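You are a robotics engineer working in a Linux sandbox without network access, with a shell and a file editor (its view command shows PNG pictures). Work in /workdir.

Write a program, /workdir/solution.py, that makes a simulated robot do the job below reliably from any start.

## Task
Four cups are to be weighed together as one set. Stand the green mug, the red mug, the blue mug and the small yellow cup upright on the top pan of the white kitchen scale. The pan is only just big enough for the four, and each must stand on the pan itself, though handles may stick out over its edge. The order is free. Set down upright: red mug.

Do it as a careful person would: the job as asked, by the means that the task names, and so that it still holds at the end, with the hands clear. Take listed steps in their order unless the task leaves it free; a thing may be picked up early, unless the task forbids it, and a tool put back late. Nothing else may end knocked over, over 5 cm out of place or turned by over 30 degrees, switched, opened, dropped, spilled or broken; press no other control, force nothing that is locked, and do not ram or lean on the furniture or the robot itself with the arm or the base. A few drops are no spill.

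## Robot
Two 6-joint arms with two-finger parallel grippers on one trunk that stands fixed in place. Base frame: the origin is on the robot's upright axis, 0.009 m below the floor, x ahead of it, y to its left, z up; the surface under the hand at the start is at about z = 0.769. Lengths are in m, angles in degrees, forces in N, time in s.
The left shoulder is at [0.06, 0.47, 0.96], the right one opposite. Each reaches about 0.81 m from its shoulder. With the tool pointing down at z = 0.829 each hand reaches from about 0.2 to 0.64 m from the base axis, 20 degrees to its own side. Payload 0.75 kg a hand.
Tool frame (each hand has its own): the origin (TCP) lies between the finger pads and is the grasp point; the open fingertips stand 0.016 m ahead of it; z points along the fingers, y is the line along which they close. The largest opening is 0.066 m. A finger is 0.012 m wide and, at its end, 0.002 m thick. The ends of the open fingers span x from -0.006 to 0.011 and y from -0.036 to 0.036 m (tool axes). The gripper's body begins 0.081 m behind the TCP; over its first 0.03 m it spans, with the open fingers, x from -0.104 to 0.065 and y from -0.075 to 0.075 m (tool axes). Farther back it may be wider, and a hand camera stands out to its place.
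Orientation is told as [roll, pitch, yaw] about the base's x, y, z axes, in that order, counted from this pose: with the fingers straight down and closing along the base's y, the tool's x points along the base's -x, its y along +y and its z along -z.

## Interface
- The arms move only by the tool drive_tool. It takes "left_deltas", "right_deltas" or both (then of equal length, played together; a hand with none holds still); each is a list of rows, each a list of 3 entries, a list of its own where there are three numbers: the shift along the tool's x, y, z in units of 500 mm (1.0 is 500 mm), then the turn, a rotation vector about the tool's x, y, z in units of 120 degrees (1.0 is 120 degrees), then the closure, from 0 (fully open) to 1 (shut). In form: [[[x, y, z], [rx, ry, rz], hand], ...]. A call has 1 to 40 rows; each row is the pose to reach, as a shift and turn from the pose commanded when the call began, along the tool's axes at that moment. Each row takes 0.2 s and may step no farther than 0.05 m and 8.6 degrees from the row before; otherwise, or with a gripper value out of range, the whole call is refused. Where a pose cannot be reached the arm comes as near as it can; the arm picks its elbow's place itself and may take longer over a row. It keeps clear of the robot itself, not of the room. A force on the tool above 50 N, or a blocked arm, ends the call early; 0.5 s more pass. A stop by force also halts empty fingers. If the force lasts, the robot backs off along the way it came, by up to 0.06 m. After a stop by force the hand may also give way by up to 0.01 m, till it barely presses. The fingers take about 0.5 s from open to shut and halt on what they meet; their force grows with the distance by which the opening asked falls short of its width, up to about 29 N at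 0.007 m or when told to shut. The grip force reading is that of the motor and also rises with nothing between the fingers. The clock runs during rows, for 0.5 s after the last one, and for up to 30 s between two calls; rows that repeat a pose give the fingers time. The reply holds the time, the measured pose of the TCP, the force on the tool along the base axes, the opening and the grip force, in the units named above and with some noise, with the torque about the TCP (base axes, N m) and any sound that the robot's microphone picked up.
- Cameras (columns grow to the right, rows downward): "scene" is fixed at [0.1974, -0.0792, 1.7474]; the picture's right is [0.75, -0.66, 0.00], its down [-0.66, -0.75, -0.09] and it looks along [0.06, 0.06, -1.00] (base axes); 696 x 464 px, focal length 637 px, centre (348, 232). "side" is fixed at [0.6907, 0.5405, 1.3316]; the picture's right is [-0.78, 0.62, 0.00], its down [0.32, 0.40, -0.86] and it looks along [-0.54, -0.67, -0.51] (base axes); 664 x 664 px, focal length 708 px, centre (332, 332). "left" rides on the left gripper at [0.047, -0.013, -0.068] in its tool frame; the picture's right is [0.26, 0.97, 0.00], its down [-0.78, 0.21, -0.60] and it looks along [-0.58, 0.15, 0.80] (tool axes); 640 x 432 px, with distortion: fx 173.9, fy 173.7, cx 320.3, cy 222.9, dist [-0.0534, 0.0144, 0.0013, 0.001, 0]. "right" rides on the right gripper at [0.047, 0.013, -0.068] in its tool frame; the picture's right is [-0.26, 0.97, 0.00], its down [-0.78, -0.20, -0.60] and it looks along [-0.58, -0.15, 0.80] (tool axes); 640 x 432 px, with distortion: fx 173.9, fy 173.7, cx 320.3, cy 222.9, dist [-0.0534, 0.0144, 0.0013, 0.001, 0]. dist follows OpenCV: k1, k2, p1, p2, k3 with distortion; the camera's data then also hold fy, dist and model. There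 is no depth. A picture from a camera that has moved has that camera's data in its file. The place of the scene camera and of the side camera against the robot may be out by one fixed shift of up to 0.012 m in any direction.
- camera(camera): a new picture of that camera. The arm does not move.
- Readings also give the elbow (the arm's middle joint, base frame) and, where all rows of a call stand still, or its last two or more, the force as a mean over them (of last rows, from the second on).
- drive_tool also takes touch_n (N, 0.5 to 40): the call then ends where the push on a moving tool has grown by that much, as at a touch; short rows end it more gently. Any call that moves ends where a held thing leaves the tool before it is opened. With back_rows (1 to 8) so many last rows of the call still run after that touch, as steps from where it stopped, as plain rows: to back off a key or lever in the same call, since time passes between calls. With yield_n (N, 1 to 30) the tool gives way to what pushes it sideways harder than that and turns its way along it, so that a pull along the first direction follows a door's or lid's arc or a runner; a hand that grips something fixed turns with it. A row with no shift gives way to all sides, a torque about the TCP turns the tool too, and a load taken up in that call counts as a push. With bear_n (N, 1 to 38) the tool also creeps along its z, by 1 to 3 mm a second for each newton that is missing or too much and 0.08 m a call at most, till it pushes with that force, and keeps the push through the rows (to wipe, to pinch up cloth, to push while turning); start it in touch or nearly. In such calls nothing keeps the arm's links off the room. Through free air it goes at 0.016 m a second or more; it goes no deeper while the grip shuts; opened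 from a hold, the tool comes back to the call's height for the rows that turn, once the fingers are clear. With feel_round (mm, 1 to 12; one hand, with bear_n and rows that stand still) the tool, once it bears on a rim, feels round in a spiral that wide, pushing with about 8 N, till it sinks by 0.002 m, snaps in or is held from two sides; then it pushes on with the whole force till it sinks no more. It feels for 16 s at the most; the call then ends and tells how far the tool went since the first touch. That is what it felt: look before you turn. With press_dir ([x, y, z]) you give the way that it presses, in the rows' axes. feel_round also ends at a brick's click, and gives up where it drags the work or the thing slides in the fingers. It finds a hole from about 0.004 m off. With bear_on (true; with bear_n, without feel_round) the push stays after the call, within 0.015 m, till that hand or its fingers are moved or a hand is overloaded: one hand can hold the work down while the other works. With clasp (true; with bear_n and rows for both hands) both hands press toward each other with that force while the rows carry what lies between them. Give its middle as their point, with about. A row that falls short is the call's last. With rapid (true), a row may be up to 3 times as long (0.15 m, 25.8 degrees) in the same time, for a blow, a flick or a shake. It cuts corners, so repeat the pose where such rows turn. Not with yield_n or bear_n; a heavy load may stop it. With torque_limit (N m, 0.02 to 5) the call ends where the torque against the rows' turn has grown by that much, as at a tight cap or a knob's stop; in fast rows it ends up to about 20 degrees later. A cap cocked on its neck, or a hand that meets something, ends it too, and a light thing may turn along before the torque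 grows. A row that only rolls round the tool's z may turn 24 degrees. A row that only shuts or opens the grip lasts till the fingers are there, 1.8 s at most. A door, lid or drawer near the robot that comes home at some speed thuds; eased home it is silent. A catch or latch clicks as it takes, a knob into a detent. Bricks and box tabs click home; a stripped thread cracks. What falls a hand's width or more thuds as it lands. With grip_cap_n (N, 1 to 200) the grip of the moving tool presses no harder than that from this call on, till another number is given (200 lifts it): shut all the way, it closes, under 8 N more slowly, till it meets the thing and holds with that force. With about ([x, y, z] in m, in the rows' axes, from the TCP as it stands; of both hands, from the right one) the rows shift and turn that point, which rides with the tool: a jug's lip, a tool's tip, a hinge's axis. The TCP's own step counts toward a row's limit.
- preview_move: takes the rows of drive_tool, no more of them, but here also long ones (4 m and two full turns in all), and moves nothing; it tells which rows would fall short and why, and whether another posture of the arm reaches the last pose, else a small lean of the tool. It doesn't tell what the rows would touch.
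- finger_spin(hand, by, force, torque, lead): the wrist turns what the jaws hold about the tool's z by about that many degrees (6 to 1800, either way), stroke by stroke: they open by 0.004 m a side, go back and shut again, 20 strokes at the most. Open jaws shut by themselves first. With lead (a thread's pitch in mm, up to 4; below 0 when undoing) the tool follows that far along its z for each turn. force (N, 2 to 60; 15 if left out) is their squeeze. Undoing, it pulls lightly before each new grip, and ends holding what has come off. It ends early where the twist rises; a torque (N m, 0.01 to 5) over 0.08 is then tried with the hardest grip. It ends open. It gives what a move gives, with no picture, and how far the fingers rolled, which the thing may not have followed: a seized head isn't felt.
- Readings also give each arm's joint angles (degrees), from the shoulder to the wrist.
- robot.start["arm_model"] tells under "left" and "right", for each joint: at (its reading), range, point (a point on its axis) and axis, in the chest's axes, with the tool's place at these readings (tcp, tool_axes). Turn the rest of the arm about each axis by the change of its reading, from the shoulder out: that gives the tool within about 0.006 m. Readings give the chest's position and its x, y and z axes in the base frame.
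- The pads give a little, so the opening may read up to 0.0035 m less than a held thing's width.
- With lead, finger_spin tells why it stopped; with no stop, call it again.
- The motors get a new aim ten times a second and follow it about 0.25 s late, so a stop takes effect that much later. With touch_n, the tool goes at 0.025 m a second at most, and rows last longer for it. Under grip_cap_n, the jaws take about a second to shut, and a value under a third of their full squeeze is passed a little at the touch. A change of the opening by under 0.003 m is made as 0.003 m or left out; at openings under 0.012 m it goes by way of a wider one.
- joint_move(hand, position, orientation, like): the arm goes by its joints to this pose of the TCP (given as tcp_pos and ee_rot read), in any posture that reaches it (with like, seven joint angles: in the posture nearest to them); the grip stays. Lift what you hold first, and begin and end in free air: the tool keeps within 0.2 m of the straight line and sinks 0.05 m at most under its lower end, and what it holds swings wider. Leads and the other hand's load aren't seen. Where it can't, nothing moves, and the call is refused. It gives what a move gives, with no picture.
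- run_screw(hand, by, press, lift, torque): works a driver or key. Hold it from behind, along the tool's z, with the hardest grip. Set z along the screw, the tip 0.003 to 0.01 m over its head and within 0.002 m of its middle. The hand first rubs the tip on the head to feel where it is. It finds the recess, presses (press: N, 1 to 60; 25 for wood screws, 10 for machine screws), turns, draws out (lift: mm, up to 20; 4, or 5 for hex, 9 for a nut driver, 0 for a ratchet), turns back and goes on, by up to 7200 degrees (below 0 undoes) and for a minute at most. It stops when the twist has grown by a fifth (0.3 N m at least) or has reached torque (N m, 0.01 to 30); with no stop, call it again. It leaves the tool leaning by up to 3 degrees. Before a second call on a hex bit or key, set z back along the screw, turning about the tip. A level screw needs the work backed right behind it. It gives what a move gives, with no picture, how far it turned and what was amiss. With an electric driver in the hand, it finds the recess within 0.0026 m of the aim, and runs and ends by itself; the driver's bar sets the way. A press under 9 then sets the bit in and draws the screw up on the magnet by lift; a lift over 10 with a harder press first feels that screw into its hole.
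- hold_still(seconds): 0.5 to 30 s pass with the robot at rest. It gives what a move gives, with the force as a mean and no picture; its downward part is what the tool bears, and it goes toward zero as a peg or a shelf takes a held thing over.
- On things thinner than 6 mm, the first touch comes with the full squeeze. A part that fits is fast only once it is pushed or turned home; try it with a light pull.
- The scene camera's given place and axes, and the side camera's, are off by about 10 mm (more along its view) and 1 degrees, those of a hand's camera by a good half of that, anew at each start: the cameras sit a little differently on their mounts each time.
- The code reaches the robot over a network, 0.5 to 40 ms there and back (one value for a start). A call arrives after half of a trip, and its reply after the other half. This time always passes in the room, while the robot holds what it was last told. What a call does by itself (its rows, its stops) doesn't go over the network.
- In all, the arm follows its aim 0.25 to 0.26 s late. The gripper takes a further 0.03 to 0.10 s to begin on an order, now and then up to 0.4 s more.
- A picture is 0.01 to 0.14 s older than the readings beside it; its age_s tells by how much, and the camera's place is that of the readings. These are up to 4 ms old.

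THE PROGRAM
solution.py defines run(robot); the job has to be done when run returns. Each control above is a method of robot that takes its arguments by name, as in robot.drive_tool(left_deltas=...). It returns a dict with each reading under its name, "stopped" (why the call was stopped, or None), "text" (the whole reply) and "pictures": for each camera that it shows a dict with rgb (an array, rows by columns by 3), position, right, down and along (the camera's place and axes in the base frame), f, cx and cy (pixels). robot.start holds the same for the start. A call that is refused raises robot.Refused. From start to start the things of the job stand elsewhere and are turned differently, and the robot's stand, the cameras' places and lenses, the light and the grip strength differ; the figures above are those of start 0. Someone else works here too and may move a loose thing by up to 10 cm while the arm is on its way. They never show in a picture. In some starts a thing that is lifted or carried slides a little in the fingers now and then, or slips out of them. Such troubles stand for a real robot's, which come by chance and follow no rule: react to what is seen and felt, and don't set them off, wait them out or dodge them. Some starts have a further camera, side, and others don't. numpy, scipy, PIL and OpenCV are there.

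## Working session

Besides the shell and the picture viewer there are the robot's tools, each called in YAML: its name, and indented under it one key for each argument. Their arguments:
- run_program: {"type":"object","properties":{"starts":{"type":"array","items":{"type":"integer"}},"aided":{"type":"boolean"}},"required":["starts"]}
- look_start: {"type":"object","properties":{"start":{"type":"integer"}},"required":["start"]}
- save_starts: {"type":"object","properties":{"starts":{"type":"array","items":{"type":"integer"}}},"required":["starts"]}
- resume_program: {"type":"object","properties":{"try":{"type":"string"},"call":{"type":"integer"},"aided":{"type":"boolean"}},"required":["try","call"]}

Start 0 reads:
t: 0.0
left_tcp_pos: [0.3449, 0.0808, 1.0256]
left_ee_rot: [0.7, 0.5, -0.1]
left_ft_force: [1.3, -1.5, 0.3]
left_torque: [0.06, 0.05, 0.0]
left_opening: 0.066
left_grasp_force: 0.1
left_joint angles: [53.8, 26.3, 0.0, 59.4, 0.0, 95.3, 53.7]
left_elbow: [0.17, 0.32, 1.2027]
right_tcp_pos: [0.3647, -0.2053, 1.0457]
right_ee_rot: [-0.5, 0.5, 0.0]
right_ft_force: [-0.9, -0.1, -1.9]
right_torque: [0.07, -0.02, 0.0]
right_opening: 0.066
right_grasp_force: 0.1
right_joint angles: [41.0, 9.1, 0.0, 81.2, 0.0, 90.5, 40.9]
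right_elbow: [0.1399, -0.3999, 1.2471]
chest position: [-0.0, -0.0001, 0.96]
chest axes: [[1.0, -0.0004, 0.0], [0.0004, 1.0, 0.0], [0.0, 0.0, 1.0]]
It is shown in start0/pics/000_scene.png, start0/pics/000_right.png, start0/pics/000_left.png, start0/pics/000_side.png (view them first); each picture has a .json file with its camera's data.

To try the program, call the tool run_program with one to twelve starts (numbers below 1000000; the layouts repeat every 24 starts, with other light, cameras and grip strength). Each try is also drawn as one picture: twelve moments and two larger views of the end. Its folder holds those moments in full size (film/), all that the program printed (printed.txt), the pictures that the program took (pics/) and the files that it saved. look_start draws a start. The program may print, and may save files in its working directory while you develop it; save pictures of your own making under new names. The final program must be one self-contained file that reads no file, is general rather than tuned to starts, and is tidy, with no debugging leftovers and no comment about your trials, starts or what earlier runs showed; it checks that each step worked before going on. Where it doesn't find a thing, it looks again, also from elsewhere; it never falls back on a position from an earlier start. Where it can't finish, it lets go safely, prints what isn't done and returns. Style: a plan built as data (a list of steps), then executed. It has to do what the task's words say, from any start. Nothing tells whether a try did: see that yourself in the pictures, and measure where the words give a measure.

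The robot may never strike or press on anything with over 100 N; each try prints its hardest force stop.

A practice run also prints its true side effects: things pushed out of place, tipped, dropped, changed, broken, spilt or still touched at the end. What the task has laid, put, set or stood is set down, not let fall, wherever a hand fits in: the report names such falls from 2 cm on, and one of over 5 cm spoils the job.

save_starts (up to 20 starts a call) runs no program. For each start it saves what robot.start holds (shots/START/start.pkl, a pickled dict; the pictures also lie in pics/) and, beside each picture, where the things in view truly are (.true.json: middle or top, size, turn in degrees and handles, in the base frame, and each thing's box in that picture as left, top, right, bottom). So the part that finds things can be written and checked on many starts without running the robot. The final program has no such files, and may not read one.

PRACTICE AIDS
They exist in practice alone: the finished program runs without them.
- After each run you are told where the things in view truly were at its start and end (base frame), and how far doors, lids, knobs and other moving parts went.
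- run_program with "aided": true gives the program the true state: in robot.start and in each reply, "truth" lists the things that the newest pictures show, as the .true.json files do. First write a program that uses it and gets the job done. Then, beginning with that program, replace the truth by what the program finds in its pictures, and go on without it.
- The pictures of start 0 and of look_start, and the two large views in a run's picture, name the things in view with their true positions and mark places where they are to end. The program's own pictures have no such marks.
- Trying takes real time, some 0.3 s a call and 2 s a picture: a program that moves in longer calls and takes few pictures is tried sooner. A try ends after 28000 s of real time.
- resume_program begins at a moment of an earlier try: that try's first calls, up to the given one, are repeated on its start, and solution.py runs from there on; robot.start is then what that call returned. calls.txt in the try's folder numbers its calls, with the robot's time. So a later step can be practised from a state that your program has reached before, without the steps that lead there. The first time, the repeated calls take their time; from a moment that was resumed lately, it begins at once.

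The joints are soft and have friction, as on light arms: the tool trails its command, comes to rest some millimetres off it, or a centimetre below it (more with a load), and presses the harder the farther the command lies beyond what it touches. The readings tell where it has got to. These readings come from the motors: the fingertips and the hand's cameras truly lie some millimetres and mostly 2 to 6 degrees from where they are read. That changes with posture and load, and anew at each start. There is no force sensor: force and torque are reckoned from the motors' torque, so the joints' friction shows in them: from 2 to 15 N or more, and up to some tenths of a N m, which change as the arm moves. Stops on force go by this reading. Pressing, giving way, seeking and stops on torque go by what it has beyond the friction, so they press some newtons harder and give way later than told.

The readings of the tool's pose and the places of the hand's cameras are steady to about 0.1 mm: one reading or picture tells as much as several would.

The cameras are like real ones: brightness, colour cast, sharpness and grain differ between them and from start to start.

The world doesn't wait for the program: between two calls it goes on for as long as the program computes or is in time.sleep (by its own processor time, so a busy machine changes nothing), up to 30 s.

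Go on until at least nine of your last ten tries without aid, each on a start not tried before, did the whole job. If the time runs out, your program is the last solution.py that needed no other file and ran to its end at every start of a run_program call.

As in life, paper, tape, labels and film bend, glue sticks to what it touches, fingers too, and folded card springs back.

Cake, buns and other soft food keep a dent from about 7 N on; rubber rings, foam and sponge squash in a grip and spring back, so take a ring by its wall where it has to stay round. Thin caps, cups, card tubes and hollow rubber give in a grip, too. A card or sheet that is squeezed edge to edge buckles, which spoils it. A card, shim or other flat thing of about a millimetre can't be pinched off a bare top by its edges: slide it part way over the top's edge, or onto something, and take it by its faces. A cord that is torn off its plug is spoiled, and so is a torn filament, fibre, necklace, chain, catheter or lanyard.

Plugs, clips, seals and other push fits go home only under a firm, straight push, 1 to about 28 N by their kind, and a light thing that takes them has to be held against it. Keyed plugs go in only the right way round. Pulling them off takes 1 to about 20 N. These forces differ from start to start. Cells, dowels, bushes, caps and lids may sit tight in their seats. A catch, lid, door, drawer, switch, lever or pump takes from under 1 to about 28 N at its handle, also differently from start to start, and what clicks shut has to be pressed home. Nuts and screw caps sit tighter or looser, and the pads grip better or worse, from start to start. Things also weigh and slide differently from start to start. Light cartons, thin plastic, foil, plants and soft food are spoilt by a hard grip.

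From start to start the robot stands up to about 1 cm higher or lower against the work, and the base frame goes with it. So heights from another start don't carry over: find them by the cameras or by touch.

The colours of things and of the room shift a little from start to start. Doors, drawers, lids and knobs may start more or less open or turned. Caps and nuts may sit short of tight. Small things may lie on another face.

```bash
cd /workdir; ls -laR . | head -50; for f in start0/pics/*.json; do echo $f; cat $f; echo; done; nproc; free -g; python3 -c "import cv2, scipy, numpy; print(cv2.__version__, scipy.__version__, numpy.__version__)"; python3 --version
```

```text
.:
total 16
drwxr-xr-x  4 agent agent 4096 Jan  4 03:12 .
drwxr-xr-x 22 root  root  4096 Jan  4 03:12 ..
drwxr-xr-x  2 agent agent 4096 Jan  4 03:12 pics
drwxr-xr-x  3 agent agent 4096 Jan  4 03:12 start0

./pics:
total 8
drwxr-xr-x 2 agent agent 4096 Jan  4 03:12 .
drwxr-xr-x 4 agent agent 4096 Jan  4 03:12 ..

./start0:
total 12
drwxr-xr-x 3 agent agent 4096 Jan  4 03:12 .
drwxr-xr-x 4 agent agent 4096 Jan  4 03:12 ..
drwxr-xr-x 2 agent agent 4096 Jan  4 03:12 pics

./start0/pics:
total 1864
drwxr-xr-x 2 agent agent   4096 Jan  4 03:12 .
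drwxr-xr-x 3 agent agent   4096 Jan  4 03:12 ..
-rw-r--r-- 1 agent agent    275 Jan  1  1970 000_left.json
-rw-r--r-- 1 agent agent 376192 Jan  1  1970 000_left.png
-rw-r--r-- 1 agent agent    276 Jan  1  1970 000_right.json
-rw-r--r-- 1 agent agent 388094 Jan  1  1970 000_right.png
-rw-r--r-- 1 agent agent    199 Jan  1  1970 000_scene.json
-rw-r--r-- 1 agent agent 422656 Jan  1  1970 000_scene.png
-rw-r--r-- 1 agent agent    196 Jan  1  1970 000_side.json
-rw-r--r-- 1 agent agent 691312 Jan  1  1970 000_side.png
start0/pics/000_left.json
{"position": [0.2985, 0.0676, 1.0945], "right": [-0.2541, 0.9671, 0.0157], "down": [0.7813, 0.1956, 0.5928], "along": [0.5702, 0.1628, -0.8052], "f": 173.9, "cx": 320.3, "cy": 222.9, "fy": 173.7, "dist": [-0.0534, 0.0144, 0.0013, 0.001, 0], "model": "radial", "age_s": 0.044}
start0/pics/000_right.json
{"position": [0.3178, -0.1915, 1.1134], "right": [0.2562, 0.9665, -0.01], "down": [0.7806, -0.2008, 0.5919], "along": [0.5702, -0.1595, -0.8059], "f": 173.9, "cx": 320.3, "cy": 222.9, "fy": 173.7, "dist": [-0.0534, 0.0144, 0.0013, 0.001, 0], "model": "radial", "age_s": 0.029}
start0/pics/000_scene.json
{"position": [0.1974, -0.0792, 1.7474], "right": [0.7511, -0.6602, 0.0], "down": [-0.6578, -0.7483, -0.0861], "along": [0.0569, 0.0647, -0.9963], "f": 637.4, "cx": 348.0, "cy": 232.0, "age_s": 0.042}
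start0/pics/000_side.json
{"position": [0.6907, 0.5405, 1.3316], "right": [-0.783, 0.622, 0.0], "down": [0.3154, 0.3971, -0.8619], "along": [-0.5361, -0.6749, -0.5071], "f": 708.1, "cx": 332.0, "cy": 332.0, "age_s": 0.043}
2
               total        used        free      shared  buff/cache   available
Mem:               3           0           3           0           0           3
Swap:              0           0           0
4.12.0 1.16.1 2.3.5
Python 3.13.15
```

View /workdir/start0/pics/000_scene.png

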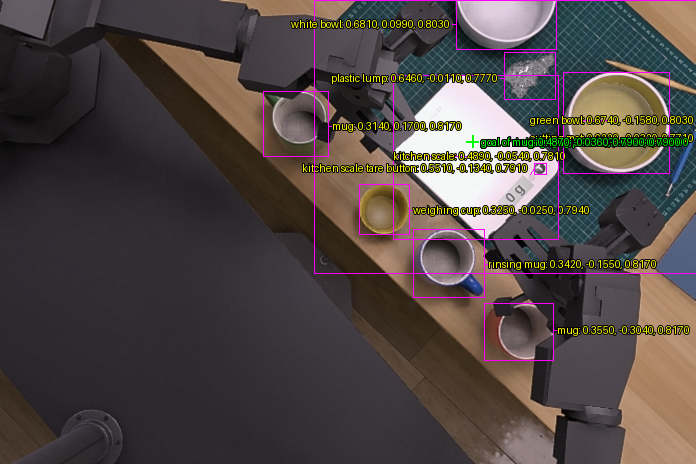

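View /workdir/start0/pics/000_side.png

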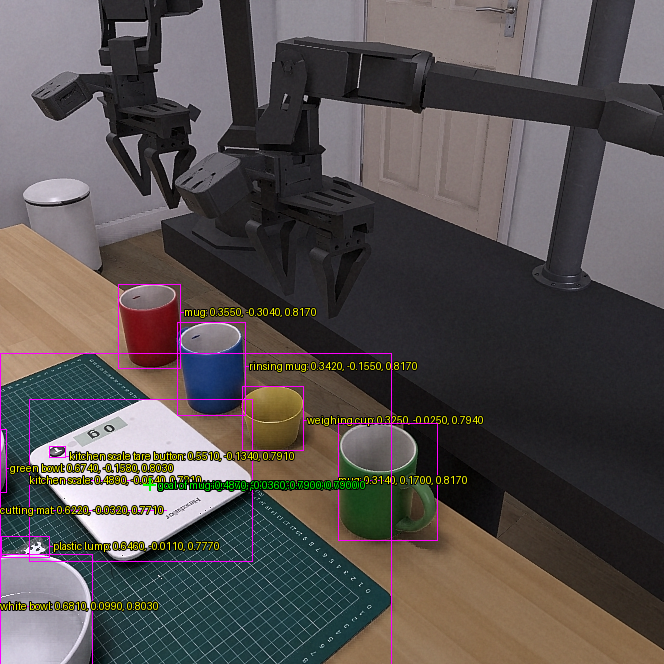

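View /workdir/start0/pics/000_left.png

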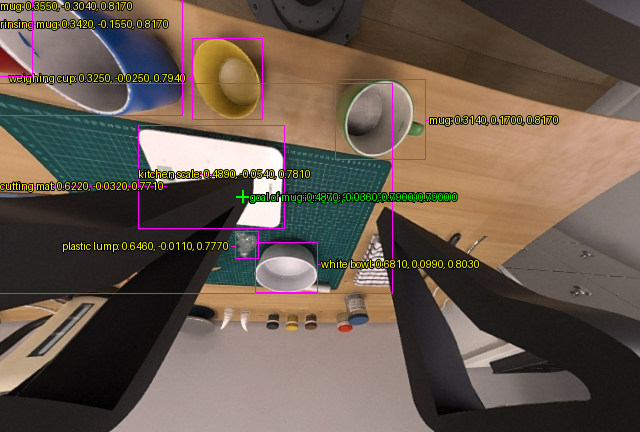

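View /workdir/start0/pics/000_right.png

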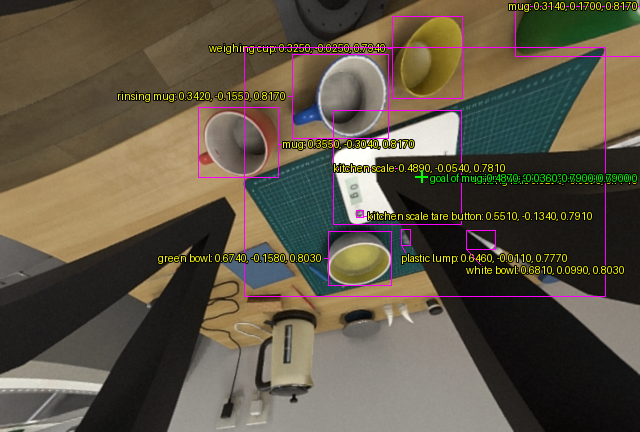

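save_starts:
  starts: [0,1,2,3,4,5,6,7,8,9,10,11,12,13,14,15,16,17,18,19]

```text
shots/0: start.pkl, pics/000_scene.true.json, pics/000_right.true.json, pics/000_left.true.json, pics/000_side.true.json
shots/1: start.pkl, pics/000_scene.true.json, pics/000_right.true.json, pics/000_left.true.json, pics/000_side.true.json
shots/2: start.pkl, pics/000_scene.true.json, pics/000_right.true.json, pics/000_left.true.json, pics/000_side.true.json
shots/3: start.pkl, pics/000_scene.true.json, pics/000_right.true.json, pics/000_left.true.json, pics/000_side.true.json
shots/4: start.pkl, pics/000_scene.true.json, pics/000_right.true.json, pics/000_left.true.json, pics/000_side.true.json
shots/5: start.pkl, pics/000_scene.true.json, pics/000_right.true.json, pics/000_left.true.json, pics/000_side.true.json
shots/6: start.pkl, pics/000_scene.true.json, pics/000_right.true.json, pics/000_left.true.json, pics/000_side.true.json
shots/7: start.pkl, pics/000_scene.true.json, pics/000_right.true.json, pics/000_left.true.json, pics/000_side.true.json
shots/8: start.pkl, pics/000_scene.true.json, pics/000_right.true.json, pics/000_left.true.json, pics/000_side.true.json
shots/9: start.pkl, pics/000_scene.true.json, pics/000_right.true.json, pics/000_left.true.json, pics/000_side.true.json
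shots/10: start.pkl, pics/000_scene.true.json, pics/000_right.true.json, pics/000_left.true.json, pics/000_side.true.json
shots/11: start.pkl, pics/000_scene.true.json, pics/000_right.true.json, pics/000_left.true.json, pics/000_side.true.json
shots/12: start.pkl, pics/000_scene.true.json, pics/000_right.true.json, pics/000_left.true.json, pics/000_side.true.json
shots/13: start.pkl, pics/000_scene.true.json, pics/000_right.true.json, pics/000_left.true.json, pics/000_side.true.json
shots/14: start.pkl, pics/000_scene.true.json, pics/000_right.true.json, pics/000_left.true.json, pics/000_side.true.json
shots/15: start.pkl, pics/000_scene.true.json, pics/000_right.true.json, pics/000_left.true.json, pics/000_side.true.json
shots/16: start.pkl, pics/000_scene.true.json, pics/000_right.true.json, pics/000_left.true.json, pics/000_side.true.json
shots/17: start.pkl, pics/000_scene.true.json, pics/000_right.true.json, pics/000_left.true.json, pics/000_side.true.json
shots/18: start.pkl, pics/000_scene.true.json, pics/000_right.true.json, pics/000_left.true.json, pics/000_side.true.json
shots/19: start.pkl, pics/000_scene.true.json, pics/000_right.true.json, pics/000_left.true.json, pics/000_side.true.json
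```

```bash
cd /workdir; ls -R . | head -60
```

```text
.:
pics
shots
start0

./pics:

./shots:
0
1
10
11
12
13
14
15
16
17
18
19
2
3
4
5
6
7
8
9

./shots/0:
pics
start.pkl

./shots/0/pics:
000_left.json
000_left.png
000_left.true.json
000_right.json
000_right.png
000_right.true.json
000_scene.json
000_scene.png
000_scene.true.json
000_side.json
000_side.png
000_side.true.json

./shots/1:
pics
start.pkl

./shots/1/pics:
000_left.json
000_left.png
000_left.true.json
000_right.json
000_right.png
000_right.true.json
000_scene.json
000_scene.png
```

save_starts:
  starts: [20,21,22,23,24,25,26,27,28,29,30,31,32,33,34,35,36,37,38,39]

```text
shots/20: start.pkl, pics/000_scene.true.json, pics/000_right.true.json, pics/000_left.true.json, pics/000_side.true.json
shots/21: start.pkl, pics/000_scene.true.json, pics/000_right.true.json, pics/000_left.true.json, pics/000_side.true.json
shots/22: start.pkl, pics/000_scene.true.json, pics/000_right.true.json, pics/000_left.true.json, pics/000_side.true.json
shots/23: start.pkl, pics/000_scene.true.json, pics/000_right.true.json, pics/000_left.true.json, pics/000_side.true.json
shots/24: start.pkl, pics/000_scene.true.json, pics/000_right.true.json, pics/000_left.true.json, pics/000_side.true.json
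shots/25: start.pkl, pics/000_scene.true.json, pics/000_right.true.json, pics/000_left.true.json, pics/000_side.true.json
shots/26: start.pkl, pics/000_scene.true.json, pics/000_right.true.json, pics/000_left.true.json, pics/000_side.true.json
shots/27: start.pkl, pics/000_scene.true.json, pics/000_right.true.json, pics/000_left.true.json, pics/000_side.true.json
shots/28: start.pkl, pics/000_scene.true.json, pics/000_right.true.json, pics/000_left.true.json, pics/000_side.true.json
shots/29: start.pkl, pics/000_scene.true.json, pics/000_right.true.json, pics/000_left.true.json, pics/000_side.true.json
shots/30: start.pkl, pics/000_scene.true.json, pics/000_right.true.json, pics/000_left.true.json, pics/000_side.true.json
shots/31: start.pkl, pics/000_scene.true.json, pics/000_right.true.json, pics/000_left.true.json, pics/000_side.true.json
shots/32: start.pkl, pics/000_scene.true.json, pics/000_right.true.json, pics/000_left.true.json, pics/000_side.true.json
shots/33: start.pkl, pics/000_scene.true.json, pics/000_right.true.json, pics/000_left.true.json, pics/000_side.true.json
shots/34: start.pkl, pics/000_scene.true.json, pics/000_right.true.json, pics/000_left.true.json, pics/000_side.true.json
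shots/35: start.pkl, pics/000_scene.true.json, pics/000_right.true.json, pics/000_left.true.json, pics/000_side.true.json
shots/36: start.pkl, pics/000_scene.true.json, pics/000_right.true.json, pics/000_left.true.json, pics/000_side.true.json
shots/37: start.pkl, pics/000_scene.true.json, pics/000_right.true.json, pics/000_left.true.json, pics/000_side.true.json
shots/38: start.pkl, pics/000_scene.true.json, pics/000_right.true.json, pics/000_left.true.json, pics/000_side.true.json
shots/39: start.pkl, pics/000_scene.true.json, pics/000_right.true.json, pics/000_left.true.json, pics/000_side.true.json
```

```bash
cd /workdir; cat shots/0/pics/000_scene.true.json; echo; python3 -c "
import pickle
d=pickle.load(open('shots/0/start.pkl','rb'))
for k,v in d.items():
    if k=='pictures':
        for c,p in v.items(): print(c,{a:(b if a!='rgb' else b.shape) for a,b in p.items()})
    else: print(k,':',v)
"
```

```text
{"time_s": 0.0, "things": [{"name": "weighing cup", "centre": [0.325, -0.025, 0.794], "size": [0.074, 0.072, 0.05], "yaw": 3.0, "tilt": 0, "foot_top_z": [0.769, 0.82], "box": [359, 184, 409, 234]}, {"name": "kitchen scale pan", "top": [0.487, -0.036, 0.79], "size": [0.146, 0.14], "yaw": 5.0}, {"name": "rinsing mug", "centre": [0.342, -0.155, 0.817], "size": [0.116, 0.078, 0.095], "yaw": -85.0, "tilt": 0, "foot_top_z": [0.769, 0.864], "handles": [[0.347, -0.208, 0.825]], "box": [413, 229, 484, 297]}, {"name": "mug", "centre": [0.355, -0.304, 0.817], "size": [0.116, 0.078, 0.095], "yaw": -85.0, "tilt": 0, "foot_top_z": [0.769, 0.864], "handles": [[0.36, -0.357, 0.825]], "box": [484, 303, 553, 360]}, {"name": "mug", "centre": [0.314, 0.17, 0.817], "size": [0.116, 0.078, 0.095], "yaw": 95.0, "tilt": 0, "foot_top_z": [0.769, 0.864], "handles": [[0.309, 0.223, 0.825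]], "box": [263, 91, 328, 156]}, {"name": "kitchen scale", "centre": [0.489, -0.054, 0.781], "size": [0.17, 0.22, 0.018], "yaw": 5.0, "tilt": 0, "foot_top_z": [0.772, 0.79], "box": [393, 75, 558, 239]}, {"name": "kitchen scale tare button", "centre": [0.551, -0.134, 0.791], "handles": [[0.551, -0.134, 0.793]], "moves": "slides", "axis": [0.0, 0.0, -1.0], "now": -0.0, "shut_open": [0.0, 0.002], "box": [534, 163, 546, 174]}, {"name": "cutting mat", "centre": [0.622, -0.032, 0.771], "size": [0.6, 0.45, 0.003], "yaw": -85.0, "tilt": 0, "foot_top_z": [0.769, 0.772], "box": [314, 0, 696, 273]}, {"name": "plastic lump", "centre": [0.646, -0.011, 0.777], "corners": [[0.696, -0.011, 0.775], [0.615, 0.011, 0.775], [0.609, -0.032, 0.777], [0.695, -0.02, 0.775]], "top_z": 0.786, "box": [504, 52, 555, 99]}, {"name": "white bowl", "centre": [0.681, 0.099, 0.803], "size": [0.151, 0.151, 0.061], "yaw": -85.0, "tilt": 0, "foot_top_z": [0.772, 0.833], "box": [456, 0, 556, 49]}, {"name": "green bowl", "centre": [0.674, -0.158, 0.803], "size": [0.152, 0.152, 0.061], "yaw": -85.0, "tilt": 0, "foot_top_z": [0.772, 0.833], "box": [563, 72, 669, 173]}]}
stopped : None
text : t: 0.0
left_tcp_pos: [0.3449, 0.0808, 1.0256]
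left_ee_rot: [0.7, 0.5, -0.1]
left_ft_force: [1.3, -1.5, 0.3]
left_torque: [0.06, 0.05, 0.0]
left_opening: 0.066
left_grasp_force: 0.1
left_joint angles: [53.8, 26.3, 0.0, 59.4, 0.0, 95.3, 53.7]
left_elbow: [0.17, 0.32, 1.2027]
right_tcp_pos: [0.3647, -0.2053, 1.0457]
right_ee_rot: [-0.5, 0.5, 0.0]
right_ft_force: [-0.9, -0.1, -1.9]
right_torque: [0.07, -0.02, 0.0]
right_opening: 0.066
right_grasp_force: 0.1
right_joint angles: [41.0, 9.1, 0.0, 81.2, 0.0, 90.5, 40.9]
right_elbow: [0.1399, -0.3999, 1.2471]
chest position: [-0.0, -0.0001, 0.96]
chest axes: [[1.0, -0.0004, 0.0], [0.0004, 1.0, 0.0], [0.0, 0.0, 1.0]]
t : 0.0
left_tcp_pos : [0.3449, 0.0808, 1.0256]
left_ee_rot : [0.7, 0.5, -0.1]
left_ft_force : [1.3, -1.5, 0.3]
left_torque : [0.06, 0.05, 0.0]
left_opening : 0.066
left_grasp_force : 0.1
left_joint angles : [53.8, 26.3, 0.0, 59.4, 0.0, 95.3, 53.7]
left_elbow : [0.17, 0.32, 1.2027]
right_tcp_pos : [0.3647, -0.2053, 1.0457]
right_ee_rot : [-0.5, 0.5, 0.0]
right_ft_force : [-0.9, -0.1, -1.9]
right_torque : [0.07, -0.02, 0.0]
right_opening : 0.066
right_grasp_force : 0.1
right_joint angles : [41.0, 9.1, 0.0, 81.2, 0.0, 90.5, 40.9]
right_elbow : [0.1399, -0.3999, 1.2471]
chest position : [-0.0, -0.0001, 0.96]
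chest axes : [[1.0, -0.0004, 0.0], [0.0004, 1.0, 0.0], [0.0, 0.0, 1.0]]
scene {'position': array([ 0.1974, -0.0792,  1.7474]), 'right': array([ 0.7511, -0.6602,  0.    ]), 'down': array([-0.6578, -0.7483, -0.0861]), 'along': array([ 0.0569,  0.0647, -0.9963]), 'f': 637.4, 'cx': 348.0, 'cy': 232.0, 'age_s': 0.042, 'rgb': (464, 696, 3)}
right {'position': array([ 0.3178, -0.1915,  1.1134]), 'right': array([ 0.2562,  0.9665, -0.01  ]), 'down': array([ 0.7806, -0.2008,  0.5919]), 'along': array([ 0.5702, -0.1595, -0.8059]), 'f': 173.9, 'cx': 320.3, 'cy': 222.9, 'fy': 173.7, 'dist': array([-0.0534,  0.0144,  0.0013,  0.001 ,  0.    ]), 'model': 'radial', 'age_s': 0.029, 'rgb': (432, 640, 3)}
left {'position': array([0.2985, 0.0676, 1.0945]), 'right': array([-0.2541,  0.9671,  0.0157]), 'down': array([0.7813, 0.1956, 0.5928]), 'along': array([ 0.5702,  0.1628, -0.8052]), 'f': 173.9, 'cx': 320.3, 'cy': 222.9, 'fy': 173.7, 'dist': array([-0.0534,  0.0144,  0.0013,  0.001 ,  0.    ]), 'model': 'radial', 'age_s': 0.044, 'rgb': (432, 640, 3)}
side {'position': array([0.6907, 0.5405, 1.3316]), 'right': array([-0.783,  0.622,  0.   ]), 'down': array([ 0.3154,  0.3971, -0.8619]), 'along': array([-0.5361, -0.6749, -0.5071]), 'f': 708.1, 'cx': 332.0, 'cy': 332.0, 'age_s': 0.043, 'rgb': (664, 664, 3)}
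arm_model : {'left': {'at': [53.78, 26.27, 0.0, 59.35, 0.03, 95.29, 53.67], 'range': [[-175.0, 175.0], [-104.0, 70.0], [0.0, 0.0], [2.0, 178.0], [-175.0, 175.0], [-105.0, 126.0], [-175.0, 175.0]], 'point': [[0.06, 0.47, -0.0481], [0.06, 0.47, 0.0], [0.06, 0.47, 0.0], [0.17, 0.3198, 0.2427], [0.2879, 0.1589, 0.2579], [0.3468, 0.0785, 0.2656], [0.3458, 0.0798, 0.1608]], 'axis': [[0.0, 0.0, -1.0], [0.8067, 0.5909, 0.0], [0.0, 0.0, 0.0], [0.8067, 0.5909, 0.0], [-0.5892, 0.8044, -0.0763], [0.8067, 0.5909, -0.0006], [0.0099, -0.0125, 0.9999]], 'slides': [False, False, False, False, False, False, False], 'tcp': [0.3449, 0.081, 0.0658], 'tool_axes': [[-1.0, 0.001, 0.0091], [0.0011, 0.9999, 0.0125], [-0.0091, 0.0125, -0.9999]]}, 'right': {'at': [41.03, 9.11, 0.0, 81.16, -0.04, 90.5, 40.94], 'range': [[-175.0, 175.0], [-104.0, 70.0], [0.0, 0.0], [2.0, 178.0], [-175.0, 175.0], [-105.0, 126.0], [-175.0, 175.0]], 'point': [[0.06, -0.47, -0.048], [0.06, -0.47, 0.0], [0.06, -0.47, 0.0], [0.1402, -0.4002, 0.2868], [0.291, -0.2689, 0.2858], [0.3665, -0.2033, 0.2854], [0.3655, -0.2042, 0.1806]], 'axis': [[0.0, 0.0, 1.0], [-0.6565, 0.7543, 0.0], [0.0, 0.0, 0.0], [-0.6565, 0.7543, 0.0], [0.7543, 0.6565, -0.0048], [-0.6565, 0.7543, -0.0007], [-0.0097, -0.0094, -0.9999]], 'slides': [False, False, False, False, False, False, False], 'tcp': [0.3646, -0.2051, 0.0856], 'tool_axes': [[-1.0, -0.0008, 0.0089], [-0.0009, 1.0, -0.0094], [-0.0089, -0.0094, -0.9999]]}}
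```

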